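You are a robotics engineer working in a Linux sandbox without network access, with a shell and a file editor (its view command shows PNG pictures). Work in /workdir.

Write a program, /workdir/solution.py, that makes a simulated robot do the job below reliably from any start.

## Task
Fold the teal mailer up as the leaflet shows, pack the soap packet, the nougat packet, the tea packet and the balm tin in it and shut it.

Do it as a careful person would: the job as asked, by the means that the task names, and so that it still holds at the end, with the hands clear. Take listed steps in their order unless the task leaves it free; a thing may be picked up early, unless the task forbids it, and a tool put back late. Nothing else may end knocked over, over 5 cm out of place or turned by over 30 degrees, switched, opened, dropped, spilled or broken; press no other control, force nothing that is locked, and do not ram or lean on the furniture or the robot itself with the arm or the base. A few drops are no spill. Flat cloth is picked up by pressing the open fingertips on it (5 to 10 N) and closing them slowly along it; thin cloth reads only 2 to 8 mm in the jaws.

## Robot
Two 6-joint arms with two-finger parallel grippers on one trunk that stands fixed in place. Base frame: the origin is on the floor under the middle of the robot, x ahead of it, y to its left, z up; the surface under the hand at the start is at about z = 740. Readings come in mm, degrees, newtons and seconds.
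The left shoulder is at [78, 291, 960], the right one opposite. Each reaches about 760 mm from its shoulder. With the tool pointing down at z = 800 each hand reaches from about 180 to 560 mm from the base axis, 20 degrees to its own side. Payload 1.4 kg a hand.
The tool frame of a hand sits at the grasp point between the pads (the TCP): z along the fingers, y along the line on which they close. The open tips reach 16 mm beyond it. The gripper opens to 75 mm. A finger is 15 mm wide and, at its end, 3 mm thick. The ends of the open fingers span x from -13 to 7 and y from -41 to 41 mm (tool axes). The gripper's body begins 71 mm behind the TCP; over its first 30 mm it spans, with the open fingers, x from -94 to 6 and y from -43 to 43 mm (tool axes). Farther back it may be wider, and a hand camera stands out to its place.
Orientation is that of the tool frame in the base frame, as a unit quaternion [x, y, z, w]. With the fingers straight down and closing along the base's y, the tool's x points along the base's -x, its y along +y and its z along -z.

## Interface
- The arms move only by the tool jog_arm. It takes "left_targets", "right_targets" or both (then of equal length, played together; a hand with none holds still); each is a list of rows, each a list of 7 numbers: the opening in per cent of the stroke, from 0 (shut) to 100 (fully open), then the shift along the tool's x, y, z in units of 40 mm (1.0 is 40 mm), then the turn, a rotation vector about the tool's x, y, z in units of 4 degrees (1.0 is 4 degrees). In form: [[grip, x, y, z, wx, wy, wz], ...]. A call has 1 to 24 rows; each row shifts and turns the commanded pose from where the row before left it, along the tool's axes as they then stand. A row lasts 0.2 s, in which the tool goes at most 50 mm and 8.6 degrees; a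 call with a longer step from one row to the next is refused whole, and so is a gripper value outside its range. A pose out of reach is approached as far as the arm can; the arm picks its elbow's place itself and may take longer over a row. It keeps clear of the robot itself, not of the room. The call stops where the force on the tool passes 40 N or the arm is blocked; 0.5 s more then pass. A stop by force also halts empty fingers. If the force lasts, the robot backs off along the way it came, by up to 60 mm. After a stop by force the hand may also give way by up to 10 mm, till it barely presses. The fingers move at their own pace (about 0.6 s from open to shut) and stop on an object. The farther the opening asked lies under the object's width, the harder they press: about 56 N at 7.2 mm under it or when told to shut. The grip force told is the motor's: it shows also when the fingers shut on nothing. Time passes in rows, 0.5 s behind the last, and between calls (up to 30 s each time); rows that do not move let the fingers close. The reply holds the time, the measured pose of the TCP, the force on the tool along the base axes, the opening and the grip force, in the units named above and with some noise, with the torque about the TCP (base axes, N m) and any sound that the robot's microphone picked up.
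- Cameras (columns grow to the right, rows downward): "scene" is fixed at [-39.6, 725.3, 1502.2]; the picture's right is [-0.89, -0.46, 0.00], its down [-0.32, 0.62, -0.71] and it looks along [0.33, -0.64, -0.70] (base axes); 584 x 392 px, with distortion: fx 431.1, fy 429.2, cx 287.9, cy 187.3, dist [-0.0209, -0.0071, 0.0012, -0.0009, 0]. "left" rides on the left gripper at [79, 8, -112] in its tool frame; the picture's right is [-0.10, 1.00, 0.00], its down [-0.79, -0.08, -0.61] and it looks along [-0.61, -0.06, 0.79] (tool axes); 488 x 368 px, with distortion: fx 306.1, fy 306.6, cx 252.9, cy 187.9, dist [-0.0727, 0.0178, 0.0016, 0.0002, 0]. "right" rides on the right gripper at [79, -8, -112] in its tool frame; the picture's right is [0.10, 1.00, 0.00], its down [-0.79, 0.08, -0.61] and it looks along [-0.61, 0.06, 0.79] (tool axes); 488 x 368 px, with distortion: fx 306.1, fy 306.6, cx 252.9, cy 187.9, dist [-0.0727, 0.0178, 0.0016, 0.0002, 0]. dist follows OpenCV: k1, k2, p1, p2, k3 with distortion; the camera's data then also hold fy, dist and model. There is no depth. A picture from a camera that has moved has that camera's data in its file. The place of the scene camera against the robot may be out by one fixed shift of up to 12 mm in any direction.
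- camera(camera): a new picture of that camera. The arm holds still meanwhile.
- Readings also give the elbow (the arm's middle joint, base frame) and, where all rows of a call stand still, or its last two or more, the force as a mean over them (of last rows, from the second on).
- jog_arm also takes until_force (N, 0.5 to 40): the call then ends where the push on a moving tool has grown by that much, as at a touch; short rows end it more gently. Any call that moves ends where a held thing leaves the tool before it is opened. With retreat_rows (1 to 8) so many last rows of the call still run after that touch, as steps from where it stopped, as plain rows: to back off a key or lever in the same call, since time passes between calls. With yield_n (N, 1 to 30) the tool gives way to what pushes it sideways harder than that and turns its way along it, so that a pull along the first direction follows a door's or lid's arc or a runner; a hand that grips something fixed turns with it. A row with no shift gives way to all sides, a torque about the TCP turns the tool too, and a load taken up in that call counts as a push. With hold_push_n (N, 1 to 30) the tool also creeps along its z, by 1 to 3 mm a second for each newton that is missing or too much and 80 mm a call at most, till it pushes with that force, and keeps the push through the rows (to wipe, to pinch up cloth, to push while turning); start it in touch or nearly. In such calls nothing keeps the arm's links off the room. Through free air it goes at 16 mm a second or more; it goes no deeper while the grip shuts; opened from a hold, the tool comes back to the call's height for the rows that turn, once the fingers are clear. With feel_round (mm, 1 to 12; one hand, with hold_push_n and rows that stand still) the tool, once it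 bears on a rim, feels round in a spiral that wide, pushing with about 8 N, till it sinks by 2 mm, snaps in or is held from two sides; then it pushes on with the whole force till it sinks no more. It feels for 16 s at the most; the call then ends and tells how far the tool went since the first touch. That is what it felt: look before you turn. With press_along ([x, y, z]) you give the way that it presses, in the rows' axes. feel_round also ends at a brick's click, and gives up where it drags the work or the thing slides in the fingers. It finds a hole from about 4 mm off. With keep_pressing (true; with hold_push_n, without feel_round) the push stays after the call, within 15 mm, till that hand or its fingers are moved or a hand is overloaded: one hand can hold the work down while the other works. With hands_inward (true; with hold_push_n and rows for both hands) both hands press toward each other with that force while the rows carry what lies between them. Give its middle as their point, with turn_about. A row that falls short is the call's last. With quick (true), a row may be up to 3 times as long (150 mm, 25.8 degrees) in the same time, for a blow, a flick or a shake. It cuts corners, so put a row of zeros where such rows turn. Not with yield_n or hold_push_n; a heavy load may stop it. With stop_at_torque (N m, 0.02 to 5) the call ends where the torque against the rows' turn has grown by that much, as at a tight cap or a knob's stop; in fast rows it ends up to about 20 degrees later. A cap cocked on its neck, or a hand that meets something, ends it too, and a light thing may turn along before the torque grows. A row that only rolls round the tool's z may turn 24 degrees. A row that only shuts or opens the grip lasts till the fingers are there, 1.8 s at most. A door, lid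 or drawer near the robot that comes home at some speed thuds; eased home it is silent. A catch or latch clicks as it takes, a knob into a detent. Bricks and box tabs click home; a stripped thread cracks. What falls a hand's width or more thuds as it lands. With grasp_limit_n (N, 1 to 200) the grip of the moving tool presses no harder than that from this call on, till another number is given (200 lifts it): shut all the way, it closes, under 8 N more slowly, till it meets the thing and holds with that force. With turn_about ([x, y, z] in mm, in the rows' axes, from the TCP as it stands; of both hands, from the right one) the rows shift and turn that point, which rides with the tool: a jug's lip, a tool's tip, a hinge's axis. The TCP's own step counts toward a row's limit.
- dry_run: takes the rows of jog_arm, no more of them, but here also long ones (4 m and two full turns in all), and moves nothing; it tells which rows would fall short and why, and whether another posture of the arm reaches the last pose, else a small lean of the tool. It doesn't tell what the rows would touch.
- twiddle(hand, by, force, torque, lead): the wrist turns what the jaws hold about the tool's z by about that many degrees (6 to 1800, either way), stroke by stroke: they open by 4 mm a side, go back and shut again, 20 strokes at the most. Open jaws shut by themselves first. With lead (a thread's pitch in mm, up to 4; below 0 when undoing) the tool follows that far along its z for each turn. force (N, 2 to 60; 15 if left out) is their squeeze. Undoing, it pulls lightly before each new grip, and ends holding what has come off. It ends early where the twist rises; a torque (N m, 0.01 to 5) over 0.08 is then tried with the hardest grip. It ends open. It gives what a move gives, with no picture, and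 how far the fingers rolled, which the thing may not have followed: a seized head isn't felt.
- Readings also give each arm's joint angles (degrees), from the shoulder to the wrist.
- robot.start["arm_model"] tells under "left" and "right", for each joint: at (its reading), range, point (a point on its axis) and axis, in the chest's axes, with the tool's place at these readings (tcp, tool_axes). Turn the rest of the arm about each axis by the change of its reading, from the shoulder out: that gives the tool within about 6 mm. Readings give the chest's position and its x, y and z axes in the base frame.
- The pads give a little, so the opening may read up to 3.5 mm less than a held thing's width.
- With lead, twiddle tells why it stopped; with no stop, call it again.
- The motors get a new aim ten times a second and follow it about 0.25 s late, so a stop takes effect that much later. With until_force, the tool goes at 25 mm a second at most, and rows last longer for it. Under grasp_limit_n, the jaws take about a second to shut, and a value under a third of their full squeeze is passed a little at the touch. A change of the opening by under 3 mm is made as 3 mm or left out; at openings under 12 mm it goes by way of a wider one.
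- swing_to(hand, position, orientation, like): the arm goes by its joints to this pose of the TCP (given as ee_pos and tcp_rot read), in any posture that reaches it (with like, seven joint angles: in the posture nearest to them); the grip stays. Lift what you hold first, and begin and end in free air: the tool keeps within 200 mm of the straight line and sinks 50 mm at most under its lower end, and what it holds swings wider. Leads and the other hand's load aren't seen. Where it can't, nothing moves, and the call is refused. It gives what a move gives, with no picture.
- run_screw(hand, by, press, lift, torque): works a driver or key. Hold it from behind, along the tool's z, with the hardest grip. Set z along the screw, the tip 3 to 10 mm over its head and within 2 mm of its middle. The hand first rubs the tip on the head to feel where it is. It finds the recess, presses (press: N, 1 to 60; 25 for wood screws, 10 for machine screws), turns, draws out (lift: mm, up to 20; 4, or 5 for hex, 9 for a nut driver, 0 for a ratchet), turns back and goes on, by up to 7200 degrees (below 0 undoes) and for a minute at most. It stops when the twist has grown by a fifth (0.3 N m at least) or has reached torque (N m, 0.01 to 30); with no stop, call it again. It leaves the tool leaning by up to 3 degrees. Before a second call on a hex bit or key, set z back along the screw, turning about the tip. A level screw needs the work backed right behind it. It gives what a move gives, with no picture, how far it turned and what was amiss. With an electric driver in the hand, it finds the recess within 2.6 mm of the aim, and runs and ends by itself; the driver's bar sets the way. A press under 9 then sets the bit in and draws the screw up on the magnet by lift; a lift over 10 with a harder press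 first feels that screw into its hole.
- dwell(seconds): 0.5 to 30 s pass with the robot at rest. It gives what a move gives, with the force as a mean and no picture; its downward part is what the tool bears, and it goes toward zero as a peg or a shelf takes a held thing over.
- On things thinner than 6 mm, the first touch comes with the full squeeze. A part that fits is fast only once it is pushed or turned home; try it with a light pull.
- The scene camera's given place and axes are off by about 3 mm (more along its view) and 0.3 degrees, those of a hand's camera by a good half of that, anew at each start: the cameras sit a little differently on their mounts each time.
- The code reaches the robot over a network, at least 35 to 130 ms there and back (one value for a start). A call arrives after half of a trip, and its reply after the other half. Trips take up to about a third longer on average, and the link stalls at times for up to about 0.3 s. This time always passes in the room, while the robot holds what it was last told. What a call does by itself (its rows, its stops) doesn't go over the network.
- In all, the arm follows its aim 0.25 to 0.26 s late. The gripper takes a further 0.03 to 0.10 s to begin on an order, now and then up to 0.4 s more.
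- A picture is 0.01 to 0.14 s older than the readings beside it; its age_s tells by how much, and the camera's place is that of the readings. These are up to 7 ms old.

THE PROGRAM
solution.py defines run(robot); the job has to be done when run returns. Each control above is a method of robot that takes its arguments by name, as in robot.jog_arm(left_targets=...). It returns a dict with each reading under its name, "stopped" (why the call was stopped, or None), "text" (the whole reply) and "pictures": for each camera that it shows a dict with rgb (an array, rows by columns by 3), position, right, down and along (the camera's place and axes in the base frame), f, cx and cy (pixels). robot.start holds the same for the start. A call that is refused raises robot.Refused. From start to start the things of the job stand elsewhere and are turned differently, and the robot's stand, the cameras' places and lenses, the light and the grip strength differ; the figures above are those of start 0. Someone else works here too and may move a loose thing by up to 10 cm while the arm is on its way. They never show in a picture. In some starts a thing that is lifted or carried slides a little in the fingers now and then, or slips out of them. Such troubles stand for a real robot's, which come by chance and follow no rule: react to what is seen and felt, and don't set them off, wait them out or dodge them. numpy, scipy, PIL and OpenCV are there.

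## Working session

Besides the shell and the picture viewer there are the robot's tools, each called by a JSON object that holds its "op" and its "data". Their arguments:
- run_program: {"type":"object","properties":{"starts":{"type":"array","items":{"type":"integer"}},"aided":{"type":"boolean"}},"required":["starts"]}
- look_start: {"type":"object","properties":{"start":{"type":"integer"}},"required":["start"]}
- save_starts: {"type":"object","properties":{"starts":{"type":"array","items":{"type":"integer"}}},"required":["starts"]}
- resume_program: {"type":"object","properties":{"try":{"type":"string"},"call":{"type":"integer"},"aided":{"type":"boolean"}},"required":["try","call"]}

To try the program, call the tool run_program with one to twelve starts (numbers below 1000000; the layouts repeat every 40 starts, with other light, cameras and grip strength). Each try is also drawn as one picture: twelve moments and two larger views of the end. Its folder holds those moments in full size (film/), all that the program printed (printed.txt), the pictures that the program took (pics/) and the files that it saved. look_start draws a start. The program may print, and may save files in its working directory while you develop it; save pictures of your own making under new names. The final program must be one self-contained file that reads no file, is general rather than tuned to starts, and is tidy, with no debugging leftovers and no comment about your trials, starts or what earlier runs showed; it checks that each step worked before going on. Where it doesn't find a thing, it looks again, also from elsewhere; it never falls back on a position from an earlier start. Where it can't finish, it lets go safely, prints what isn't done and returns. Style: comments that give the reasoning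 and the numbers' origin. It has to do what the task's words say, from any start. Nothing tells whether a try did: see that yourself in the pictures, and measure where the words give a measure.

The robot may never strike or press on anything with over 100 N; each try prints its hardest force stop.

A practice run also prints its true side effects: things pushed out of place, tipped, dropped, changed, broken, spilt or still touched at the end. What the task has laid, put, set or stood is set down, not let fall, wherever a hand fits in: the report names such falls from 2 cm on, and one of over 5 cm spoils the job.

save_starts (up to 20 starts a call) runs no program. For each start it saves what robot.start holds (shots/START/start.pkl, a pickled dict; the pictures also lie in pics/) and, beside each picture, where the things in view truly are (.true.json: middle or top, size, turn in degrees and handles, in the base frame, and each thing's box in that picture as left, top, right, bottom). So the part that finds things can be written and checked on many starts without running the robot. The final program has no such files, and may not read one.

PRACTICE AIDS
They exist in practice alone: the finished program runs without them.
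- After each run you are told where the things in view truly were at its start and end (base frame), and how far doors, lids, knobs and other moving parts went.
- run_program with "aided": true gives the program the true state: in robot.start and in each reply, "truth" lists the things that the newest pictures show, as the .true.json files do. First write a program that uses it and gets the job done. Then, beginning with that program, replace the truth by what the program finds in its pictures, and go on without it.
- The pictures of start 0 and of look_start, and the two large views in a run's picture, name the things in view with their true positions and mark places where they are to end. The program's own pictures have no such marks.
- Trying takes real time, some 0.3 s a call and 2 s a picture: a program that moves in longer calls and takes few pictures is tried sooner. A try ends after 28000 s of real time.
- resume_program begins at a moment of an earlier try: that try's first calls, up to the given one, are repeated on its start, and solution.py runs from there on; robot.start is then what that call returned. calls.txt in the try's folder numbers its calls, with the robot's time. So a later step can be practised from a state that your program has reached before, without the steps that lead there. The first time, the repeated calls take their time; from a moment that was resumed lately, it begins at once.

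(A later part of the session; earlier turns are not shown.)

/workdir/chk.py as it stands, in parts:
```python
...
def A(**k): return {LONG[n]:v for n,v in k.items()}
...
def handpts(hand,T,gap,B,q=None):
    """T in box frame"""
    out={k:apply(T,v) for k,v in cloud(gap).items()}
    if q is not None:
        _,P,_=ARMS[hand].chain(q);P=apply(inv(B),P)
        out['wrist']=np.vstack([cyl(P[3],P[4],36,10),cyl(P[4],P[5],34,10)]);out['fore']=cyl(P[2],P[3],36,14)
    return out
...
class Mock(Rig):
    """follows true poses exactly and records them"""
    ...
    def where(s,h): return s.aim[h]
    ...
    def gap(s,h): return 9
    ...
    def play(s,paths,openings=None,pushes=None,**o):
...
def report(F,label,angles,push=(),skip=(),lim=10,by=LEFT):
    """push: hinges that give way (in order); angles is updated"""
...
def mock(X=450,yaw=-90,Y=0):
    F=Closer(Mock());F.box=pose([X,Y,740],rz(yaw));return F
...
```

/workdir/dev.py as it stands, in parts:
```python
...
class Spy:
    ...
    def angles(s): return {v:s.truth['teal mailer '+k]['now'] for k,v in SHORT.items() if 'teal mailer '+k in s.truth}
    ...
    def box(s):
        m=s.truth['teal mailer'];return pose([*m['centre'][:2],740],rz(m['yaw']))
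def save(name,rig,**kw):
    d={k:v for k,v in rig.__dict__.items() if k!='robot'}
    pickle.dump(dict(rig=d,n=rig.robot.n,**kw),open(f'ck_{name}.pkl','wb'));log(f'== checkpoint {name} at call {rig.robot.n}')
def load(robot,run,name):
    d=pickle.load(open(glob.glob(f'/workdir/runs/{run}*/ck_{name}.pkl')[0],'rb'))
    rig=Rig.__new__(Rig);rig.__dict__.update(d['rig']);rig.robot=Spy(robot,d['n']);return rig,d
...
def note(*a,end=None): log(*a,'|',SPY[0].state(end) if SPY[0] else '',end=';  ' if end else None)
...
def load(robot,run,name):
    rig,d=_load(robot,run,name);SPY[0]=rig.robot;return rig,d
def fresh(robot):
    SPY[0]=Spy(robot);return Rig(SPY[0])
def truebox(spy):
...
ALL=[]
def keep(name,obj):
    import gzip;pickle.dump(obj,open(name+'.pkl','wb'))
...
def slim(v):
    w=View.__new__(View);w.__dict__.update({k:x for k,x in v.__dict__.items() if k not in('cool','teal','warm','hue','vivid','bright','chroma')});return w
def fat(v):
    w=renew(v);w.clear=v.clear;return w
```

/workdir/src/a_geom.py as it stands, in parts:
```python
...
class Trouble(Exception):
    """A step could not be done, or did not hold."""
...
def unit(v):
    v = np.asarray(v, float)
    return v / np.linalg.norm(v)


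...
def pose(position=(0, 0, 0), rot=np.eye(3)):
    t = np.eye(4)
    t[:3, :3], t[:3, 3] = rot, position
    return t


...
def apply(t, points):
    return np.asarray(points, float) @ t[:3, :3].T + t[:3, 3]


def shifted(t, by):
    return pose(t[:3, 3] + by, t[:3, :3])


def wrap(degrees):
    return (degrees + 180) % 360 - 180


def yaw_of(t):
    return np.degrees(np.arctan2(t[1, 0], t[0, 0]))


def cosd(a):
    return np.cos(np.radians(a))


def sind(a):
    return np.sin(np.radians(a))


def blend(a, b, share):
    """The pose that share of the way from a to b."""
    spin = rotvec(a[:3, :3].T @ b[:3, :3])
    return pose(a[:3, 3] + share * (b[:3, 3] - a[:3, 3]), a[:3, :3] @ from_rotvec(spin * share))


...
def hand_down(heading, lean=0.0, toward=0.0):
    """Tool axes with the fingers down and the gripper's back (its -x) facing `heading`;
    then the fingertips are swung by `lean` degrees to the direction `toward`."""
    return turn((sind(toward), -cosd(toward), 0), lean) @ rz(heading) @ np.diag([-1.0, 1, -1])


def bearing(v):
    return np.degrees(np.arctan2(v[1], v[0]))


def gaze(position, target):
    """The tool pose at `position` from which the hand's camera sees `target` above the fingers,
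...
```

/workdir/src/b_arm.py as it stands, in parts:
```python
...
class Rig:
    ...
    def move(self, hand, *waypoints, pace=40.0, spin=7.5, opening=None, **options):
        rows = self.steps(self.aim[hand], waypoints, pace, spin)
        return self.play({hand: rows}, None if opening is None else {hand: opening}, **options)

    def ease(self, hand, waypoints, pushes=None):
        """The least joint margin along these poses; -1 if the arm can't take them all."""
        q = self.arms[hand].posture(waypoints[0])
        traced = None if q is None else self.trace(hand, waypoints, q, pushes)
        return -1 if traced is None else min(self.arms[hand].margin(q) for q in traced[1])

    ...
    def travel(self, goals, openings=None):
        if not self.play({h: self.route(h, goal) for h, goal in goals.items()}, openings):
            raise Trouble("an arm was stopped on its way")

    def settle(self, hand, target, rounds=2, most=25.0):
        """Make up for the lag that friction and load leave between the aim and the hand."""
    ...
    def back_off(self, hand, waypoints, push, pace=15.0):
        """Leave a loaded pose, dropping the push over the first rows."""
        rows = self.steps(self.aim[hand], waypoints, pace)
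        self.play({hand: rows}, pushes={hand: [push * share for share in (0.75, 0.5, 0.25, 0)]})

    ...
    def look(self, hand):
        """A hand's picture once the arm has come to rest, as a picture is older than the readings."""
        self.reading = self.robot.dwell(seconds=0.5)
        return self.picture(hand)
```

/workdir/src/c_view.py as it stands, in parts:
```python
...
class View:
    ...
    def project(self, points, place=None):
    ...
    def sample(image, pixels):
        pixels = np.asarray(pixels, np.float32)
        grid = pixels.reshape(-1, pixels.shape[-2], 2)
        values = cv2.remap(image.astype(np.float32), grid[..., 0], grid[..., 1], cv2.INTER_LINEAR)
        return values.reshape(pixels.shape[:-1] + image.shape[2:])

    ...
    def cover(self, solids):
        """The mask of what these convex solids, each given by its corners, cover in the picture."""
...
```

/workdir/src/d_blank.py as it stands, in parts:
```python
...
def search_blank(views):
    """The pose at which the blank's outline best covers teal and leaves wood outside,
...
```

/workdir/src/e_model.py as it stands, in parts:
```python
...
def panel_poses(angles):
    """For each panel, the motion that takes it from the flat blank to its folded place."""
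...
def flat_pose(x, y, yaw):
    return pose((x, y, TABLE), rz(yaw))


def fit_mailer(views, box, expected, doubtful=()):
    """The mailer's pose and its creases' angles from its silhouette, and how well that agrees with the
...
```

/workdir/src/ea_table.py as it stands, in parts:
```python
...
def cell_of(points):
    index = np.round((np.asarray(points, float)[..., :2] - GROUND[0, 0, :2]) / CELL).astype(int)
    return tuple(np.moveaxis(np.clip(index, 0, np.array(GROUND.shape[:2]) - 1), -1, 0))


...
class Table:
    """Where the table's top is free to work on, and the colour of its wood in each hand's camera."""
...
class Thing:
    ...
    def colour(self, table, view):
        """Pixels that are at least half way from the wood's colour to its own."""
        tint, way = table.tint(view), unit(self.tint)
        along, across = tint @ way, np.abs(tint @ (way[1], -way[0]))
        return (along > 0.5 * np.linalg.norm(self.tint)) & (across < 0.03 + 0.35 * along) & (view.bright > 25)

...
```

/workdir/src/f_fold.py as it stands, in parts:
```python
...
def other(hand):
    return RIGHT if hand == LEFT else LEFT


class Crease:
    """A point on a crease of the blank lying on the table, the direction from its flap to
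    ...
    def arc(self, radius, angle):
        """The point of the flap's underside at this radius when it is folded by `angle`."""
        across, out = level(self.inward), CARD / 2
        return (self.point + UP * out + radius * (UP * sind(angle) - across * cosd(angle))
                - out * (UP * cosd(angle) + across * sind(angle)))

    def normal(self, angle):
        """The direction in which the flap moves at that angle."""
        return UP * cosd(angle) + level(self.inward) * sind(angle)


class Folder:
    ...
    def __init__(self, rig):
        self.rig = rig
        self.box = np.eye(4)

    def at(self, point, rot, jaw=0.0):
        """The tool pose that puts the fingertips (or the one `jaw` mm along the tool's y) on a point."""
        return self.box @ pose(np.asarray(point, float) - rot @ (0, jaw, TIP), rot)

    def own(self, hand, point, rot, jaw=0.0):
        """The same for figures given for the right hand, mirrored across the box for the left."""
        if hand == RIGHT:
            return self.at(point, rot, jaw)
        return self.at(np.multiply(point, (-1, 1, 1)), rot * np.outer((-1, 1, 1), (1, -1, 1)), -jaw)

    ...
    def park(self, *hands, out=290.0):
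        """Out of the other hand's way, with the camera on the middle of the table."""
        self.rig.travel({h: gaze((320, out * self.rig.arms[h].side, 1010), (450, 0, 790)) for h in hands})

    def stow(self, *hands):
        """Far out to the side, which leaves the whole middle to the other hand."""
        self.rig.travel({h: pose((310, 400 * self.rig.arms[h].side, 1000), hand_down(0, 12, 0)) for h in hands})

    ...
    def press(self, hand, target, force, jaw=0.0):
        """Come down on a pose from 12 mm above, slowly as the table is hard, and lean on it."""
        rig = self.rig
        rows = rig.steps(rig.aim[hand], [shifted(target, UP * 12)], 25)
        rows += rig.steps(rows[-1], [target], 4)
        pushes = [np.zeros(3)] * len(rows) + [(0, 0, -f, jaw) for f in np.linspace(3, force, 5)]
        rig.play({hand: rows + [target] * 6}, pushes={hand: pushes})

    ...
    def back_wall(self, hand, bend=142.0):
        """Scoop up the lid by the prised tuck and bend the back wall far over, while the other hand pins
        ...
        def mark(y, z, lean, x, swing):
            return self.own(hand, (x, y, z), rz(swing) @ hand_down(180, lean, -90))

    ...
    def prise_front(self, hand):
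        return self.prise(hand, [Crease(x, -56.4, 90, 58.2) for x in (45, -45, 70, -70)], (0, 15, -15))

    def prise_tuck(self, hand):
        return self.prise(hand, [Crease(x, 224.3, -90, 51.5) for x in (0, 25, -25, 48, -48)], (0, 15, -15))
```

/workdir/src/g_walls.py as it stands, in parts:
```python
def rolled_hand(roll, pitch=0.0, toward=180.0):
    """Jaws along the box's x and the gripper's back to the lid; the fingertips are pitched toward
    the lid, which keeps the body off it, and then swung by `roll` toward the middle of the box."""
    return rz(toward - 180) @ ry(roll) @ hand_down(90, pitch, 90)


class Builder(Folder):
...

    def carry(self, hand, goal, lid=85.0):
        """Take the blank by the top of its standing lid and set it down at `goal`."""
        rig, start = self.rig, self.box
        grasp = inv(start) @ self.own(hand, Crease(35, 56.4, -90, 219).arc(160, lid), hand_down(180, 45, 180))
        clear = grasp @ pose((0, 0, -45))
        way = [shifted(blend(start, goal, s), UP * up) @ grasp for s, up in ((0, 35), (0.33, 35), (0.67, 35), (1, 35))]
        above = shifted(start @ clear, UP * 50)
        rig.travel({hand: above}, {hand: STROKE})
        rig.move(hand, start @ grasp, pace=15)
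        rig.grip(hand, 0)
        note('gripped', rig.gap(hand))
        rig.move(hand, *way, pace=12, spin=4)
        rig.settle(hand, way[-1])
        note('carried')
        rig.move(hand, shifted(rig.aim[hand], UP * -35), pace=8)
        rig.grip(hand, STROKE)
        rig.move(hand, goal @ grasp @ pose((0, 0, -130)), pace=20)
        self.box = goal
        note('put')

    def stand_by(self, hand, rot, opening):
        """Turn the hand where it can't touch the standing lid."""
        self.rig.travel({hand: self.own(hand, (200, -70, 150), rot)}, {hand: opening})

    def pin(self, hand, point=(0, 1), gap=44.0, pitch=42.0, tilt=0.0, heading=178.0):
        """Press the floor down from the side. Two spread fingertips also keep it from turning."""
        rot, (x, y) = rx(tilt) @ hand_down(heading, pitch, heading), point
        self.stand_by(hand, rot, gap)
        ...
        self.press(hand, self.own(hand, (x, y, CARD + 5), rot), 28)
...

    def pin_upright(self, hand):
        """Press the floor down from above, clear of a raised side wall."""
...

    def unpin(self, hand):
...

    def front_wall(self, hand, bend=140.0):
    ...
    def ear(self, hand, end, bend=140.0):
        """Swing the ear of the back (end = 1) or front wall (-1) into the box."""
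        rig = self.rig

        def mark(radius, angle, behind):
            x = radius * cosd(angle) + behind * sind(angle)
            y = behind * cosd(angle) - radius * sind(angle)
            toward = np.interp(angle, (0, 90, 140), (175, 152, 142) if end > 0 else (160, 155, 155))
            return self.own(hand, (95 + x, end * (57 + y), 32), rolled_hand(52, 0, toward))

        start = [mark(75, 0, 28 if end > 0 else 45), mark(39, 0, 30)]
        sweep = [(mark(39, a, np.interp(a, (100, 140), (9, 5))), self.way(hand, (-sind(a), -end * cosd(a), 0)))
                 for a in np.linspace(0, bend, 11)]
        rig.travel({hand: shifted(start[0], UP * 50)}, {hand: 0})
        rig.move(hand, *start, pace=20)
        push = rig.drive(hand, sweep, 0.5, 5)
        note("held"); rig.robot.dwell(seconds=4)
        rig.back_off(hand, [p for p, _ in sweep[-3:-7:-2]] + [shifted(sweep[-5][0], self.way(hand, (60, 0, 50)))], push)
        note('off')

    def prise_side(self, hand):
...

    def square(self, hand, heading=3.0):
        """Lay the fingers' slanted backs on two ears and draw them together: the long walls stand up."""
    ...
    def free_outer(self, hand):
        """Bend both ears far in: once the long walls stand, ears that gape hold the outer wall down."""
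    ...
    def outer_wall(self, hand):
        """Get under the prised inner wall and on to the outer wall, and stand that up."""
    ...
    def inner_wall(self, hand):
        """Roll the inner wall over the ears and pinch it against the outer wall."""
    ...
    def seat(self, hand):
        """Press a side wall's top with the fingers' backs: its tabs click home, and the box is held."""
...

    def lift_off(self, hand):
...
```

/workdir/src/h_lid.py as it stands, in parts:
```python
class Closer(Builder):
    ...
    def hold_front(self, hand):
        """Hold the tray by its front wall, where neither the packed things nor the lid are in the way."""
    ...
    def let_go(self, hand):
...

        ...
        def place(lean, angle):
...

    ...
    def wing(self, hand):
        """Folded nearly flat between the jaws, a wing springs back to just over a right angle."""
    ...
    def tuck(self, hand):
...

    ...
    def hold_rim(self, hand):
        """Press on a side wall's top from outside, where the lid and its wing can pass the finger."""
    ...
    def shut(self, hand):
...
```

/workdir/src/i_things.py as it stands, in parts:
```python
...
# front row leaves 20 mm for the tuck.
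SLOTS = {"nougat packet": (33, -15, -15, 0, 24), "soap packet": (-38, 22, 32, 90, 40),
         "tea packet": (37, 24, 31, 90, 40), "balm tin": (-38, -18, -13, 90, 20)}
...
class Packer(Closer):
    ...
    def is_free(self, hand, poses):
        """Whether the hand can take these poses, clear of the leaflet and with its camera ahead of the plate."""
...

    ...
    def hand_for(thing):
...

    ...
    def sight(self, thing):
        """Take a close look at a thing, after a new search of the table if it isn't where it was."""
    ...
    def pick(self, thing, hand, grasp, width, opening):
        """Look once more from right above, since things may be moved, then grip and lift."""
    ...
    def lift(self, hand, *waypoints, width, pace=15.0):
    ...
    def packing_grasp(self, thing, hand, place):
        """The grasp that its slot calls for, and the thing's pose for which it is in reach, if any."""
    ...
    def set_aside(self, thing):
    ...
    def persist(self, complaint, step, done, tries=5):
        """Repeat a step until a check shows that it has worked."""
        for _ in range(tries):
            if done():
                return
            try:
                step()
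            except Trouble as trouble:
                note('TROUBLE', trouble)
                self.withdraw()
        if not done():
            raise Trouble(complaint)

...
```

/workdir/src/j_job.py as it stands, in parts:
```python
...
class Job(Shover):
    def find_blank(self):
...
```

```bash
cd /workdir; cat > src/ia_shove.py <<'E'
# ------------------------------------------------------- lining the blank up

# The flat blank can't be gripped, so a fingertip pushes it by its rim. It then slides and turns
# about its centroid as if the table's friction acted on a ring of this radius.
CENTROID, FRICTION_RADIUS = np.array([0.0, 55.0]), 130.0
# Places on the rim with room for the fingertip, and the direction square to the rim there.
RIM = [(40, -114.6, 90), (80, -114.6, 90), (146.5, -80, 180), (146.5, 80, 180), (195, -52.2, 90), (195, 52.2, -90),
       (218.8, -28, 180), (218.8, 28, 180), (135, 182, 180), (111, 208.4, -109), (81.9, 243, 180), (15, 275.8, -90),
       (46, 275.8, -90)]
RIM += [(-x, y, 180 - a) for x, y, a in RIM]
SHOVES = np.array([(*place, length) for place in RIM for length in (20, 40, 65, 95, 130, 170)], float)
RUN_UP = 18.0


def as_complex(points):
    return points[..., 0] + 1j * points[..., 1]


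def as_points(numbers):
    return np.stack([numbers.real, numbers.imag], -1)


def slide(centre, heading, shoves, shares):
    """The blank's centroid and heading, and the fingertip's place, that share of the way through
    each shove. All are complex numbers in the base frame."""
    arm, way = as_complex(shoves[..., :2] - CENTROID), np.exp(1j * np.radians(shoves[..., 2]))
    curve = (arm.conj() * way).imag / FRICTION_RADIUS ** 2 + 1e-9
    path = shares * shoves[..., 3] / np.abs(way + 1j * curve * arm)
    turned = np.exp(1j * curve * path)
    centre, heading = centre + heading * way * (turned - 1) / (1j * curve), heading * turned
    return centre, heading, centre + heading * arm


class Shover(Packer):
    """Brings the flat blank to lie across the table, where both hands can reach its long walls."""

    def misplaced(self, centre, heading, slack=1.0):
        """How far (mm, a degree counting 2.5) the blank is from that pose; the lid may lie to either side."""
        near = max(335, self.table.near + 80)
        across = np.abs(centre.imag + 15 * np.sign(heading.real)) - 25 * slack
        ahead = np.abs(centre.real - (near + 425) / 2) - max(425 - near, 20) / 2 - 12 * (slack - 1)
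        askew = np.degrees(np.arcsin(np.abs(heading.imag).clip(0, 1))) - 5 * slack
        return np.linalg.norm(np.maximum([across, ahead, 2.5 * askew], 0), axis=0)

    def crowding(self, points, margin):
        """How far points come within a margin of the leaflet or a thing."""
        room = self.table.to_leaflet[cell_of(as_points(points))]
        for thing in self.things:
            room = np.minimum(room, np.abs(points - as_complex(thing.place[:2, 3])) - 36)
        return np.maximum(margin - room, 0)

    def shove_costs(self, centre, heading):
        """For each of some poses and every shove: the pose that follows, and what speaks against it."""
        centre, heading = centre[:, None, None], heading[:, None, None]
        centres, headings, tips = slide(centre, heading, SHOVES[:, None], np.linspace(0, 1, 4))
        tips[..., 0] -= RUN_UP * (heading * np.exp(1j * np.radians(SHOVES[:, None, 2])))[..., 0]
        rim = centres[..., None] + headings[..., None] * as_complex(OUTLINE[::2] - CENTROID)
        reach = np.minimum(np.abs(tips - (60 + 300j)), np.abs(tips - (60 - 300j)))
        on_table = self.table.to_edge
        unsafe = ((reach > 620) | (tips.real < 235) | (on_table[cell_of(as_points(tips))] < 16)
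                  | (self.crowding(tips, 35) > 0)).any(-1)
        # The blank must not come nearer to the leaflet or the table's edge than it is, or than is safe.
        crowded = self.crowding(rim, 18).max(-1) + np.maximum(75 - on_table[cell_of(as_points(centres))], 0)
        worse = (crowded - crowded[..., :1]).max(-1)
        cost = 14 + 0.06 * SHOVES[:, 3] + 0.15 * np.maximum(reach - 520, 0).max(-1) + 15 * worse + 1e4 * unsafe
        return centres[..., -1], headings[..., -1], cost, 3 * crowded[..., -1]

    def blank_state(self):
        return as_complex(apply(self.box, (*CENTROID, 0))), np.exp(1j * np.radians(yaw_of(self.box)))

    def plan_shoves(self):
        """The shoves, ranked by the best that a beam search of four moves makes of each."""
        centre, heading = (np.array([v]) for v in self.blank_state())
        spent, best, first = np.zeros(1), np.full(len(SHOVES), np.inf), None
        for _ in range(4):
            centre, heading, cost, crowded = self.shove_costs(centre, heading)
            first = np.arange(len(SHOVES)) if first is None else np.repeat(first, len(SHOVES))
            centre, heading, spent = centre.ravel(), heading.ravel(), (spent[:, None] + cost).ravel()
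            left = self.misplaced(centre, heading) + crowded.ravel()
            total = spent + left + 15 * (left > 0)
            np.minimum.at(best, first, total)
            # Of plans that end alike only the cheapest goes on, which keeps the beam varied.
            order = np.argsort(total)
            keys = np.c_[as_points(centre / 25), np.angle(heading) / 0.15].round()[order]
            kept = order[np.sort(np.unique(keys, axis=0, return_index=True)[1])[:70]]
            centre, heading, spent, first = centre[kept], heading[kept], spent[kept], first[kept]
        return [SHOVES[i] for i in np.argsort(best) if best[i] < 5e3]

    def shove_path(self, shove):
        """A hand that can do this shove, its poses, and the forces that keep the tip sliding on the table."""
        centre, heading = self.blank_state()
        tips = slide(centre, heading, shove, np.linspace(0, 1, int(shove[3] / 8) + 1))[2]
        tips = np.r_[tips[0] - np.array([RUN_UP, 12, 6]) * heading * np.exp(1j * np.radians(shove[2])), tips]
        points = np.c_[as_points(tips), np.full(len(tips), TABLE - 1)]
        pushes = [3.0 * unit(way) - 6.0 * UP for way in np.gradient(points, axis=0)]
        for hand in sorted(HANDS, key=lambda h: np.linalg.norm(points.mean(0) - self.rig.arms[h].points[0])):
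            out = bearing(points.mean(0) - self.rig.arms[hand].points[0])
            for lean, aside in product((0, 15, 30, 42, -15), (0, 70, -70, 105, -105)):
                rot = hand_down(out + aside, lean, out)
                poses = [pose(p - rot @ (0, 0, TIP), rot) for p in points]
                checked = [poses[0], poses[len(poses) // 2], poses[-1]]
                if (self.is_free(hand, [shifted(poses[0], UP * 60), *checked, shifted(poses[-1], UP * 60)])
                        and self.rig.ease(hand, poses[::3], pushes[::3]) > 2):
                    return hand, poses, pushes
        return None

    def shove(self):
        rig = self.rig
        for shove in self.plan_shoves()[:25]:
            if path := self.shove_path(shove):
                break
        else:
            raise Trouble("no fingertip can get at the blank's rim")
        hand, poses, pushes = path
        centre, heading, _ = slide(*self.blank_state(), shove, 1.0)
        note('shove', hand, shove, 'expect', as_points(centre - heading * as_complex(CENTROID)).round(), round(np.degrees(np.angle(heading))))
        self.stow(other(hand))
        rig.travel({hand: shifted(poses[0], UP * 60)}, {hand: 0})
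        rig.move(hand, shifted(poses[0], UP * 14), pace=25)
        rig.settle(hand, shifted(poses[0], UP * 14), most=12)
        self.press(hand, shifted(rig.aim[hand], UP * -14), 6)
        rig.play({hand: poses + poses[-1:] * 2}, pushes={hand: pushes})
        note('   lag', (rig.where(hand)[:3, 3] - poses[-1][:3, 3]).round())
        rig.back_off(hand, [shifted(poses[-1], UP * 60)], pushes[-1], pace=10)
        self.box = flat_pose(*as_points(centre - heading * as_complex(CENTROID)), np.degrees(np.angle(heading)))

    def see_blank(self):
        """Find the flat blank anew from both sides."""
        self.park(*HANDS, out=220)
        views = [self.rig.look(h) for h in HANDS]
        self.box, _, agreement = fit_mailer(views, search_blank(views)[0], {})
        note('blank', self.box[:2, 3].round(), round(yaw_of(self.box)), round(agreement, 2))
        if agreement < 0.7:
            self.find_blank()

    def line_up(self):
        def in_place():
            self.see_blank()
            return self.misplaced(*self.blank_state(), slack=1.7) == 0

        self.persist("the blank won't be pushed into place", self.shove, in_place, tries=16)
E
python3 - <<'E'
p='/workdir/src/i_things.py';s=open(p).read()
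s=s.replace('''        for _ in range(tries):
            if done():
                return
            try:
                step()
''','''        for _ in range(tries):
            try:
                if done():
                    return
                step()
''')
open(p,'w').write(s)
p='/workdir/src/g_walls.py';s=open(p).read()
s=s.replace('''        way = [shifted(blend(start, goal, s), UP * up) @ grasp for s, up in ((0, 35), (0.33, 35), (0.67, 35), (1, 35))]
''','''        # It is turned before it goes forward, so that its side wall swings clear of the leaflet.
        way = [pose(blend(start, goal, moved)[:3, 3] + UP * 35, blend(start, goal, turned)[:3, :3]) @ grasp
               for moved, turned in ((0, 0), (0, 0.33), (0.35, 0.67), (1, 1))]
''')
open(p,'w').write(s)
E
cat > t12.py <<'E'
from chk import *
P=np.load('truepose.npy');rng=np.random.default_rng(1)
for s,f in((0,'a_start0'),(13,'a_start13'),(14,'a_start14'),(7,'a_start7'),(1,'b_start1'),(10,'b_start10'),(19,'a_start14'),(16,'a_start14'),(3,'a_start7'),(15,'a_start0')):
    d=pickle.load(open(f'v/sv/{f}.pkl','rb'));F=Job(Mock());F.table=Table([fat(v) for v in d['V'][:8]],apply(d['B'],(0,55,0)))
    for t,p in zip(F.things,[(375,470),(480,470),(375,-470),(480,-470)]): t.place=flat_pose(*p,0)
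    F.box=flat_pose(*P[s,:2],np.degrees(P[s,2]));o=[];t0=time.time();F.park(*HANDS)
    for k in range(12):
        if F.misplaced(*F.blank_state(),slack=1.7)==0: break
        try: F.shove()
        except Trouble as e: o.append(str(e));break
        F.box=F.box@pose((*rng.normal(0,6,2),0),rz(rng.normal(0,3)));F.park(*HANDS);o.append('%d,%d,%d'%(*F.box[:2,3],yaw_of(F.box)))
    print(s,P[s,:2],round(np.degrees(P[s,2])),'->',' '.join(o),'%.0fs'%(time.time()-t0))
E
python3 t12.py
```

```text
0 [308.2  35.7] -134 -> 293,105,-146 329,85,-162 331,82,-165 327,81,-167 336,77,-173 3s
13 [ 409.1 -153.9] 32 -> 354,-61,2 1s
14 [532.9  69.3] 144 -> 457,-53,164 449,-29,172 428,51,-174 426,50,178 3s
7 [501.5  50.7] 84 -> 458,46,50 426,70,27 393,-73,3 2s
1 [455.2 -30.5] -176 -> 445,-22,162 422,56,175 1s
10 [ 303.  -162.8] -14 -> 305,-163,-19 347,-52,-3 1s
19 [572.7 -69. ] 95 -> 546,51,104 490,61,139 420,-13,167 418,59,176 3s
16 [542.   43.1] 123 -> 531,36,129 444,-36,153 432,-52,155 431,-26,162 403,49,171 403,84,178 4s
3 [313.9 165.8] -51 -> 285,21,-30 318,56,-21 362,-70,4 2s
15 [333.1 -41. ] -85 -> 307,-81,-58 288,-123,-56 341,-105,-28 360,-96,-13 349,-89,-13 344,-94,-5 4s
```

```bash
cd /workdir; cat > t12.py <<'E'
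from chk import *
import sys
L,R=LEFT,RIGHT
def sb(F,h): F.stand_by(h,rolled_hand(54,32),0)
steps=dict(p=lambda F:F.prise_side(L),f=lambda F:F.front_wall(L),n=lambda F:(F.pin(L),F.unpin(L)),e=lambda F:(F.ear(L,1),F.ear(L,-1)),o=lambda F:F.outer_wall(L),u=lambda F:F.pin_upright(L),q=lambda F:F.square(L),
 i=lambda F:F.inner_wall(L),s=lambda F:F.seat(L),r=lambda F:F.free_outer(L),h=lambda F:(F.hold_front(L),F.let_go(L)),w=lambda F:F.wing(L),t=lambda F:F.tuck(L),c=lambda F:F.shut(L))
def one(X,Y,yaw):
    r=''
    for nm,f in steps.items():
        F=mock(X,yaw,Y);F.rig.drive=lambda h,m,*a:(F.rig.move(h,*[x[0] for x in m]),np.zeros(3))[1];F.rig.track=lambda h,m:F.rig.move(h,*[x[0] for x in m]);F.park(*HANDS)
        try:f(F)
        except Trouble: r+=nm
    return r
for X in eval(sys.argv[1]):
    print(X,[one(X,Y,yaw) for Y,yaw in((0,-90),(20,-90),(-20,-90),(0,-84),(0,-96))],flush=True)
E
(python3 t12.py "(385,400,415)" & python3 t12.py "(430,445,460)"; wait) | sort
```

```text
385 ['pfet', 'pfet', 'pfet', 'pfet', 'fet']
400 ['fet', 'fet', 'fet', 'pfet', 'f']
415 ['f', 'ft', 'f', 'fet', '']
430 ['', '', '', 'fet', '']
445 ['', '', '', '', 'e']
460 ['', '', '', '', 'e']
```

```bash
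cd /workdir; cat > t16.py <<'E'
from dev import *
from scipy.optimize import minimize
ims=[]
for f in('a_start0','a_start13'):
    d=pickle.load(open(f'v/sv/{f}.pkl','rb'));V=[fat(v) for v in d['V'][:8]];T=Table(V,apply(d['B'],(0,55,0)))
    G=GROUND[T.leaflet];yc=G[G[:,0]<T.far+90][:,1].mean()
    def grid(x,w=130,h=(10,150)):
        a,b=np.meshgrid(np.arange(w,-w,-2.),np.arange(h[1],h[0],-2.));return apply(flat_pose(x[0],yc,x[1]),np.dstack([b*sind(x[2]),a,b*cosd(x[2])]))
    def warp(v,g): u=v.project(g);return v.sample(v.rgb[...,0],u),v.sample(v.clear,u)>.99
    def sc(x):
        W=[warp(v,grid(x)) for v in V];s=0
        for i in range(8):
            for j in range(i):
                m=W[i][1]&W[j][1]
                if m.sum()>1500:s+=np.corrcoef(cv2.GaussianBlur(W[i][0],(0,0),2)[m],cv2.GaussianBlur(W[j][0],(0,0),2)[m])[0,1]*m.sum()
        return -s
    c=min(product((T.far+15,T.far+35),(-12,0,12),range(10,70,10)),key=sc);x=minimize(sc,c,method='Nelder-Mead',options=dict(xatol=.5,fatol=5)).x
    print(f,T.far,round(yc),x);g=grid(x,260,(-30,400))
    ims+=[v.sample(v.rgb[...,::-1],v.project(g)).astype(np.uint8) for v in V[6:8]]
cv2.imwrite('v/a.png',np.hstack(ims))
E
python3 t16.py 2>&1 | tail -3
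```

```text
a_start0 548.0 87 [572.2   8.1  29.1]
a_start13 644.0 -183 [651.4 -12.3  45.8]
```

View /workdir/v/a.png

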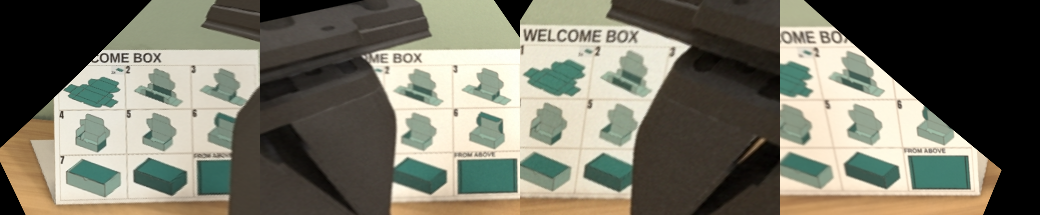

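```bash
cd /workdir; sed -i '/^def one/,$d' t12.py; cp t12.py steps.py; cat >> t12.py <<'E'
steps['k']=lambda F:F.hold_rim(L)
for nm,f in steps.items():
    F=mock(440,-90,0);F.rig.drive=lambda h,m,*a:(F.rig.move(h,*[x[0] for x in m]),np.zeros(3))[1];F.rig.track=lambda h,m:F.rig.move(h,*[x[0] for x in m]);F.park(*HANDS);F.rig.rec=[];f(F)
    P=np.vstack([np.vstack(list(handpts(h,inv(F.box)@aim[h],op[h],F.box,q[h]).values()))[::7] for hs,aim,q,op,qc in F.rig.rec[::2] for h in hs])
    e=P[:,1]-.42*P[:,2];i=e.argmax();low=P[P[:,2]<34]
    print(nm,round(e[i]),P[i].round(),'low |x|',np.abs(low[:,0]).max().round() if len(low) else '')
E
python3 t12.py
```

```text
p 28 [-57.  55.  64.] low |x| 241.0
f 31 [179.  40.  21.] low |x| 196.0
n 24 [-16.  30.  14.] low |x| 156.0
e 147 [-235.  173.   63.] low |x| 168.0
o 5 [-337.   28.   56.] low |x| 343.0
u 2 [-11.   7.  11.] low |x| 26.0
q 36 [-181.   63.   65.] low |x| 
i -10 [-95.  -3.  15.] low |x| 121.0
s 25 [-177.   53.   67.] low |x| 
r 23 [-64.  40.  41.] low |x| 72.0
h -54 [-61. -31.  54.] low |x| 
w 56 [-196.  110.  129.] low |x| 
t 45 [-196.  105.  144.] low |x| 
c 41 [159.  86. 106.] low |x| 
k 41 [-159.   86.  106.] low |x| 
```

```bash
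cd /workdir; python3 - <<'E'
p='src/g_walls.py';s=open(p).read()
s=s.replace('(175, 152, 142) if end > 0','(154, 152, 142) if end > 0')
s=s.replace('start = [mark(75, 0, 28 if end > 0 else 45), mark(39, 0, 30)]','start = [mark(75, 0, 28 if end > 0 else 45), mark(39, 0, 33 if end > 0 else 30)]')
s=s.replace('''    def carry(self, hand, goal, lid=85.0):''','''    def carry(self, hand, goal, lift=35.0):''')
s=s.replace('''        grasp = inv(start) @ self.own(hand, Crease(35, 56.4, -90, 219).arc(160, lid), hand_down(180, 45, 180))
''','''        grasp = inv(start) @ self.own(hand, apply(panel_poses(self.angles)["lid"], (35, 216, 0)), hand_down(180, 45, 180))
''').replace('[:3, 3] + UP * 35, blend','[:3, 3] + UP * lift, blend').replace('UP * -35), pace=8)','UP * -lift), pace=8)')
open(p,'w').write(s)
p='src/f_fold.py';s=open(p).read()
s=s.replace('''        self.box = np.eye(4)
''','''        self.box = np.eye(4)
        self.angles = dict.fromkeys(HINGES, 0.0)
''')
open(p,'w').write(s)
p='src/i_things.py';s=open(p).read()
s+='''
    def pack(self, thing):
        rig = self.rig
        self.sight(thing)
        hand = self.hand_for(thing)
        grasp, place = self.packing_grasp(thing, hand, thing.place)
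        if place is None:
            return self.set_aside(thing)
        thing.place = place
        x, lowered, last, heading, _ = SLOTS[thing.name]
        width = thing.size[0 if heading else 1]
        self.stow(other(hand))
        held = self.pick(thing, hand, grasp, width, min(STROKE, width + 30))

        def over(y, z, aside=0):
            return self.box @ pose((x - aside * rig.arms[hand].side, y, CARD + z)) @ held

        # It stays low, where a slip does no harm, until it has to rise over the wall.
        rig.travel({hand: over(-5, 40, 170 + x * rig.arms[hand].side)})
        thing.place = self.box @ pose((x, last, 0))
        self.lift(hand, over(-5, 82, 150 + x * rig.arms[hand].side), over(min(lowered, 8), 82), over(lowered, 45),
                  width=width, pace=22)
        rig.settle(hand, over(lowered, 45), most=12)
        self.lift(hand, shifted(rig.aim[hand], UP * -43), width=width, pace=8)
        rig.move(hand, shifted(rig.aim[hand], self.way(hand, (0, last - lowered, 0))), pace=4)
        rig.settle(hand, over(last, 0), most=8)
        note('  laid', (inv(over(last, 0))[:3, :3].T @ np.zeros(3)) + (rig.where(hand)[:3, 3] - over(last, 0)[:3, 3]).round(1), rig.gap(hand))
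        rig.carrying = False
        rig.play({hand: [rig.aim[hand]] * 4}, {hand: width + 8})
        rig.move(hand, shifted(rig.aim[hand], UP * 30), pace=8)
        rig.move(hand, over(min(last, 5), 80), over(-20, 120, 130), pace=25, grasp_limit_n=200)

    def look_inside(self):
        """Which things lie in the tray."""
        rig = self.rig
        self.stow(RIGHT)
        rig.travel({LEFT: self.at((-10, -40, 215), hand_down(0, 0))}, {LEFT: STROKE})
        view = rig.look(LEFT)
        ALL.append(('inside', view))
        floor = np.array([(x, y, 25) for x in (-88, 88) for y in (-52, 52)])
        inside = view.cover([apply(self.box, floor)]) & view.clear > 0
        counts = {t.name: int((t.colour(self.table, view) & inside).sum()) for t in self.things}
        note('inside', counts)
        return {name for name, count in counts.items() if count > 150}
'''
open(p,'w').write(s)
p='src/j_job.py';s=open(p).read()
s+='''
    def see(self, *doubtful):
        """Measure the mailer's pose and angles from both sides. Gives the least of the doubtful angles."""
        rig = self.rig
        self.park(*HANDS, out=200)
        views = [rig.look(h) for h in HANDS]
        before = self.box, dict(self.angles)
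        self.box, self.angles, agreement = fit_mailer(views, self.box, self.angles, doubtful)
        seen(self, views, before, doubtful, agreement)
        return min((self.angles[name] for name in doubtful), default=0.0)

    def fold(self, names, least, step, tries=4):
        """Repeat a step until these creases are seen to stay folded by so many degrees."""
        def attempt():
            step()
            self.see(*names)

        self.persist(f"the {' and '.join(names)} won't stay folded", attempt,
                     lambda: min(self.angles[name] for name in names) > least, tries)

    def lid_hand(self):
        return LEFT if self.box[1, 1] > 0 else RIGHT

    def stand_back_wall(self):
        hand = self.lid_hand()
        self.fold(["front"], 8, lambda: self.prise_front(other(hand)))
        self.fold(["tuck"], 8, lambda: self.prise_tuck(hand))
        self.fold(["back"], 72, lambda: self.back_wall(hand))

    def face_robot(self, lift=35.0):
        """Have the mailer stand where every later step is in reach of its hand."""
        goal = flat_pose(np.clip(self.table.far - 125, 438, 445), 0, -90)

        def in_place():
            x, y, _ = self.box[:3, 3] - goal[:3, 3]
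            return -10 < x < 16 and abs(y) < 22 and abs(yaw_of(self.box) + 90) < 4.5

        def step():
            self.carry(self.lid_hand(), goal, lift)
            self.see()

        self.persist("the mailer won't stand facing the robot", step, in_place)

    def stand_front_wall(self):
        for hand in HANDS:
            self.face_robot()
            self.fold([hand + " inner"], 10, lambda: self.prise_side(hand))
        self.face_robot()
        self.fold(["front"], 70, lambda: self.front_wall(LEFT))

    def fold_ears(self):
        for hand in HANDS:
            ears = {f"{hand} back ear": 1, f"{hand} front ear": -1}

            def step():
                self.pin(other(hand))
                self.stand_by(hand, rolled_hand(52, 0, 160), 0)
                for name, end in ears.items():
                    if self.angles[name] <= 70:
                        self.ear(hand, end)
                self.stand_by(hand, rolled_hand(52, 0, 160), 0)
                self.unpin(other(hand))

            self.face_robot()
            self.fold(list(ears), 70, step)

    def stand_outer_walls(self):
        for hand in (RIGHT, LEFT):
            def step():
                self.stand_by(hand, rolled_hand(54, 32), 0)
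                self.pin(LEFT) if hand == RIGHT else self.pin_upright(RIGHT)
                self.outer_wall(hand)
                self.stand_by(hand, rolled_hand(54, 32), 0)
                self.unpin(LEFT) if hand == RIGHT else self.lift_off(RIGHT)

            self.face_robot()
            self.fold([hand + " outer"], 30, step)

    def is_locked(self, hand):
        outer, top, inner = (self.angles[f"{hand} {part}"] for part in ("outer", "top", "inner"))
        return outer > 80 and top + inner > 150

    def lock_side_walls(self):
        def step():
            hand = LEFT if self.is_locked(RIGHT) else RIGHT
            holder = other(hand)
            if self.is_locked(holder):
                self.seat(holder)
                self.free_outer(hand)
                self.stand_by(hand, rolled_hand(54, 32), 27)
                self.outer_wall(hand)
            else:
                self.pin_upright(hand)
                self.square(holder)
                self.lift_off(hand)
            self.inner_wall(hand)
            self.seat(hand)
            self.lift_off(holder)
            self.lift_off(hand)
            self.angles.update({f"{hand} {part}": 90.0 for part in ("outer", "top", "inner", "front ear", "back ear")},
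                               front=90.0, back=90.0)
            self.see(*(f"{hand} {part}" for part in ("outer", "top", "inner")))

        self.persist("the side walls won't lock", step, lambda: all(map(self.is_locked, HANDS)), tries=6)

    def pack_all(self):
        things = sorted(self.things, key=lambda t: list(SLOTS).index(t.name))
        packed = set()

        def step():
            for thing in things:
                if thing.name not in packed:
                    self.see()
                    self.pack(thing)

        def all_in():
            packed.clear()
            packed.update(self.look_inside())
            return len(packed) == len(things)

        self.persist("not all things are in the mailer", step, all_in, tries=6)

    def fold_wings(self):
        for hand in (RIGHT, LEFT):
            def step():
                self.hold_front(other(hand))
                self.wing(hand)
                self.let_go(other(hand))

            self.face_robot(0)
            self.fold([hand + " wing"], 84, step)

    def close_lid(self):
        def bend_tuck():
            self.hold_front(RIGHT)
            self.tuck(LEFT)
            self.let_go(RIGHT)

        self.face_robot(0)
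        self.fold(["tuck"], 50, bend_tuck)
        self.fold(["lid"], 83, lambda: self.shut(LEFT), tries=1)
'''
open(p,'w').write(s)
E
cat >> dev.py <<'E'
LONG={'F':'front','B':'back','lid':'lid','T':'tuck','lfe':'left front ear','rfe':'right front ear','lbe':'left back ear','rbe':'right back ear','lo':'left outer','lt':'left top','li':'left inner','ro':'right outer','rt':'right top','ri':'right inner','lw':'left wing','rw':'right wing'}
SEEN=[]
def seen(F,views,before,doubtful,agreement):
    spy=F.rig.robot;tb=truebox(spy) if 'teal mailer' in spy.truth else None;ta=spy.angles()
    SEEN.append(dict(V=[slim(v) for v in views],before=before,doubtful=doubtful,box=F.box,angles=dict(F.angles),tb=tb,ta=dict(spy.seen),n=spy.n))
    bad={k:round(F.angles[LONG[k]]) for k,v in ta.items() if abs(F.angles[LONG[k]]-v)>7 or LONG[k] in doubtful}
    note('SEE',F.box[:2,3].round(),round(yaw_of(F.box),1),'' if tb is None else 'err %.0f %.0f %.1f'%(*(F.box-tb)[:2,3],wrap(yaw_of(F.box)-yaw_of(tb))),' '.join(f'{k}~{v}' for k,v in bad.items()),'%.2f'%agreement)
def ck(F,name): save(name,F.rig,F={k:v for k,v in F.__dict__.items() if k!='rig'})
def resume(robot,run,name):
    rig,d=load(robot,run,name);F=Job(rig);F.__dict__.update(d['F']);return F
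STAGES=['calibrate','clear_table','line_up','calibrate','stand_back_wall','face_robot','stand_front_wall','fold_ears','stand_outer_walls','lock_side_walls','pack_all','fold_wings','close_lid']
def stages(F,a=0,b=None):
    try:
        for i,n in list(enumerate(STAGES))[a:b]: getattr(F,n)();ck(F,str(i+1))
    finally:
        keep('views',dict(V=[(n,slim(v)) for n,v in ALL],hue=F.table and F.table.chroma));keep('seen',SEEN)
E
sed -i "s/^def save(name,rig,\*\*kw):/def save(name,rig,**kw):/; s/log(f'== checkpoint {name} at call {rig.robot.n}')/log(f'== ck {name} at call {rig.robot.n} t={rig.robot.t:.0f}')/" dev.py
sed -i "/save('in', rig, B=self.box)/d" src/h_lid.py
cat > solution.py <<'E'
import sys;sys.path.insert(0,'/workdir')
from dev import *
@guarded
def run(robot):
    stages(Job(fresh(robot)))
E
python3 - <<'E'
from chk import *
d=pickle.load(open(f'v/sv/a_start7.pkl','rb'));F=Job(Mock());F.table=Table([fat(v) for v in d['V'][:8]],apply(d['B'],(0,55,0)))
F.box=flat_pose(442,0,-90);F.park(*HANDS);F.sight=lambda t:None;F.refind=lambda t,h:True;F.lift=lambda h,*w,width,pace=1:F.rig.move(h,*w,pace=pace)
F.rig.grip=lambda *a,**k:None
ang=A(F=90,B=90,lo=90,lt=90,li=90,ro=90,rt=90,ri=90,lfe=90,rfe=90,lbe=90,rbe=90,T=15)
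for t,p in zip(F.things,[(480,470,120),(375,470,30),(375,-470,-120),(480,-470,0)]):
    t.place=flat_pose(*p);F.rig.gap=lambda h:t.size[0 if SLOTS[t.name][3] else 1];F.pack(t);report(F,t.name,ang);F.park(*HANDS);F.rig.rec=[]
print(F.rig.ease(LEFT,[F.at((-10,-40,215),hand_down(0,0))]))
E
```

```text
soap packet: n=141 m=8 arm=(313, 'wrist', 'g+', 110) L.T:fin=3@131 L.lid:fin=0@120 L.T:rail=2@131 L.lid:rail=2@121 L.lw:rail=4@121 L.B:fin=6@121 L.lfe:fin=5@124 L.lbe:fin=5@124 L.lo:fin=0@124 L.lt:fin=0@124 L.li:fin=0@124 L.lw:fin=0@124
nougat packet: n=139 m=16 arm=(276, 'back', 'g+', 111) L.T:rail=4@104 L.T:wrist=0@116 L.F:fin=0@123
tea packet: n=128 m=16 arm=(319, 'rail', 'wrist', 98) R.T:fin=2@100 R.T:rail=3@118 R.lid:fin=0@108 R.lid:rail=3@108 R.rw:rail=6@108 R.B:fin=7@108 R.rfe:fin=4@111 R.rbe:fin=5@111 R.ro:fin=0@111 R.rt:fin=0@111 R.ri:fin=0@111 R.rw:fin=0@111
balm tin: n=130 m=16 arm=(250, 'rail', 'wrist', 101) R.rw:fin=8@90 R.T:rail=0@94 R.T:fin=0@94 R.lid:fin=3@111 R.lid:rail=6@111 R.lw:rail=8@111 R.lfe:fin=8@114 R.lt:fin=5@114 R.li:fin=4@114 R.lw:fin=3@114
-1
```

```bash
cd /workdir; python3 - <<'E'
p='src/i_things.py';s=open(p).read()
a=s.index('SLOTS = {');b=s.index('ASIDE = ')
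s=s[:a]+'''SLOTS = {"nougat packet": (36, -13, -13, 0, 24), "soap packet": (-36, 22, 32, 90, 46),
         "balm tin": (-40, -18, -14, 90, 22), "tea packet": (36, 25, 31, 90, 46)}
'''+s[b:]
a=s.index("        # It stays low, where");b=s.index("        rig.settle(hand, over(lowered, 45)")
s=s[:a]+'''        # It stays low, where a slip does no harm, until it has to rise over the wall; up there
        # the hand keeps to the front, away from the lid.
        beside, front = 165 + x * rig.arms[hand].side, lowered - 22
        rig.travel({hand: over(front - 15, 40, beside + 15)})
        thing.place = self.box @ pose((x, last, 0))
        self.lift(hand, over(front, 80, beside), over(front, 80), over(lowered, 66), over(lowered, 45), width=width, pace=20)
'''+s[b:]
s=s.replace("rig.move(hand, over(min(last, 5), 80), over(-20, 120, 130), pace=25, grasp_limit_n=200)","rig.move(hand, over(lowered, 66), over(front - 10, 95), over(front - 30, 120, beside), pace=25, grasp_limit_n=200)")
s=s.replace("{hand: width + 8})","{hand: width + 7})")
s=s.replace("rig.travel({LEFT: self.at((-10, -40, 215), hand_down(0, 0))}, {LEFT: STROKE})","rig.travel({LEFT: gaze(apply(self.box, (-50, -50, 200)), apply(self.box, (0, 0, 25)))}, {LEFT: STROKE})")
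s=s.replace("(inv(over(last, 0))[:3, :3].T @ np.zeros(3)) + ","")
open(p,'w').write(s)
E
cat > t17.py <<'E'
from chk import *
d=pickle.load(open(f'v/sv/a_start7.pkl','rb'));F=Job(Mock());F.table=Table([fat(v) for v in d['V'][:8]],apply(d['B'],(0,55,0)))
F.box=flat_pose(442,0,-90);F.park(*HANDS);F.sight=lambda t:None;F.refind=lambda t,h:True;F.lift=lambda h,*w,width,pace=1:F.rig.move(h,*w,pace=pace)
F.rig.grip=lambda *a,**k:None
ang=A(F=90,B=90,lo=90,lt=90,li=90,ro=90,rt=90,ri=90,lfe=90,rfe=90,lbe=90,rbe=90,T=15)
for t,p in zip(F.things,[(480,470,120),(375,470,30),(375,-470,-120),(480,-470,0)]):
    t.place=flat_pose(*p);F.rig.gap=lambda h:t.size[0 if SLOTS[t.name][3] else 1];F.pack(t);F.park(*HANDS,out=200);report(F,t.name,ang,lim=6)
F.rig.travel({LEFT:gaze(apply(F.box,(-50,-50,200)),apply(F.box,(0,0,25)))},{LEFT:75});print(apply(inv(F.box)@F.rig.aim[LEFT],CAMERA));F.park(*HANDS,out=200);report(F,'look',ang,lim=30)
E
python3 t17.py
```

```text
soap packet: n=155 m=8 arm=(275, 'g-', 'g+', 154) L.lfe:fin=3@127 L.lo:fin=0@127 L.lt:fin=0@127 L.li:fin=0@127
nougat packet: n=156 m=19 arm=(267, 'back', 'g+', 136) L.T:wrist=0@118 L.F:fin=2@125
tea packet: n=140 m=19 arm=(285, 'g-', 'g+', 139) R.rfe:fin=2@112 R.ro:fin=0@112 R.rt:fin=0@112 R.ri:fin=0@112
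balm tin: n=146 m=19 arm=(234, 'rail', 'wrist', 126) R.lt:fin=3@115 R.li:fin=2@115
[-115.6 -126.7  292.7]
look: n=14 m=25 arm=(153, 'wrist', 'g+', 6) L.T:fin=27@6
```

{"op": "run_program", "data": {"starts": [7], "aided": true}}

```text
start 7: the program ran to its end; ended at 478 s after 285 calls; force stops 0; side effects: none; picture: runs/083_start7/film.png
truly, at the start (base frame, mm): teal mailer middle [501.0, 51.0, 741.0], turned 84.0 degrees; soap packet middle [486.0, 477.0, 751.0], turned 68.0 degrees; teal mailer inside top [497.0, 51.0, 743.0], turned 84.0 degrees; nougat packet middle [561.0, 369.0, 750.0], turned 100.0 degrees; tea packet middle [422.0, -259.0, 751.0], turned -77.0 degrees; balm tin middle [296.0, -128.0, 751.0], turned 29.0 degrees; teal mailer left lid wing middle [320.0, -38.0, 741.0], turned to 0.0 degrees (shut 90.0, open 0.0); teal mailer left back ear middle [404.0, -59.0, 741.0], turned to 0.0 degrees (shut 90.0, open 0.0); teal mailer tuck flap middle [253.0, 79.0, 741.0], turned to -0.0 degrees (shut 90.0, open 0.0); teal mailer lid middle [333.0, 70.0, 741.0], turned to -0.0 degrees (shut 90.0, open 0.0); teal mailer back wall middle [416.0, 60.0, 741.0], turned to -0.0 degrees (shut 90.0, open 0.0); teal mailer left outer wall middle [487.0, -76.0, 741.0], turned to -0.0 degrees (shut 90.0, open 0.0); teal mailer left wall top middle [483.0, -108.0, 741.0], turned to 0.0 degrees (shut 90.0, open 0.0); teal mailer left inner wall middle [480.0, -140.0, 741.0], turned to 0.0 degrees (shut 90.0, open 0.0); teal mailer right lid wing middle [344.0, 178.0, 741.0], turned to 0.0 degrees (shut 90.0, open 0.0); teal mailer right back ear middle [431.0, 179.0, 741.0], turned to 0.0 degrees (shut 90.0, open 0.0)
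truly, at the end (base frame, mm): teal mailer middle [386.0, -79.0, 742.0], turned 5.0 degrees; soap packet middle [486.0, 477.0, 751.0], turned 68.0 degrees; teal mailer inside top [385.0, -75.0, 743.0], turned 5.0 degrees; nougat packet middle [384.0, 475.0, 750.0], turned 29.0 degrees; tea packet middle [398.0, -459.0, 751.0], turned -117.0 degrees; balm tin middle [516.0, -456.0, 751.0], turned 38.0 degrees; teal mailer front wall middle [394.0, -164.0, 742.0], turned to 1.4 degrees (shut 90.0, open 0.0); teal mailer left front ear middle [274.0, -174.0, 742.0], turned to 0.0 degrees (shut 90.0, open 0.0); teal mailer tuck flap middle [362.0, 170.0, 742.0], turned to -0.1 degrees (shut 90.0, open 0.0); teal mailer left outer wall middle [259.0, -91.0, 742.0], turned to 0.0 degrees (shut 90.0, open 0.0); teal mailer lid middle [369.0, 90.0, 742.0], turned to 0.0 degrees (shut 90.0, open 0.0); teal mailer left lid wing middle [261.0, 81.0, 742.0], turned to 0.0 degrees (shut 90.0, open 0.0); teal mailer left wall top middle [226.0, -94.0, 742.0], turned to -0.0 degrees (shut 90.0, open 0.0); teal mailer left inner wall middle [195.0, -97.0, 742.0], turned to 0.0 degrees (shut 90.0, open 0.0); teal mailer right front ear middle [513.0, -151.0, 742.0], turned to 0.2 degrees (shut 90.0, open 0.0); teal mailer right lid wing middle [477.0, 101.0, 742.0], turned to 0.0 degrees (shut 90.0, open 0.0)
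truly, parts that move: teal mailer left lid wing turns from 90 (shut) to 0 (open) degrees: 0 at the start, 0 to 0 on the way, 0 at the end; teal mailer left back ear turns from 90 (shut) to 0 (open) degrees: 0 at the start, 0 to 0 on the way, 0 at the end; teal mailer tuck flap turns from 90 (shut) to 0 (open) degrees: -0 at the start, -0.1 to -0 on the way, -0.1 at the end; teal mailer lid turns from 90 (shut) to 0 (open) degrees: -0 at the start, -0 to -0 on the way, 0 at the end; teal mailer back wall turns from 90 (shut) to 0 (open) degrees: -0 at the start, -0 to -0 on the way, -0 at the end; teal mailer left outer wall turns from 90 (shut) to 0 (open) degrees: -0 at the start, -0 to -0 on the way, 0 at the end; teal mailer left wall top turns from 90 (shut) to 0 (open) degrees: 0 at the start, 0 to 0 on the way, -0 at the end; teal mailer left inner wall turns from 90 (shut) to 0 (open) degrees: 0 at the start, 0 to 0 on the way, 0 at the end
```

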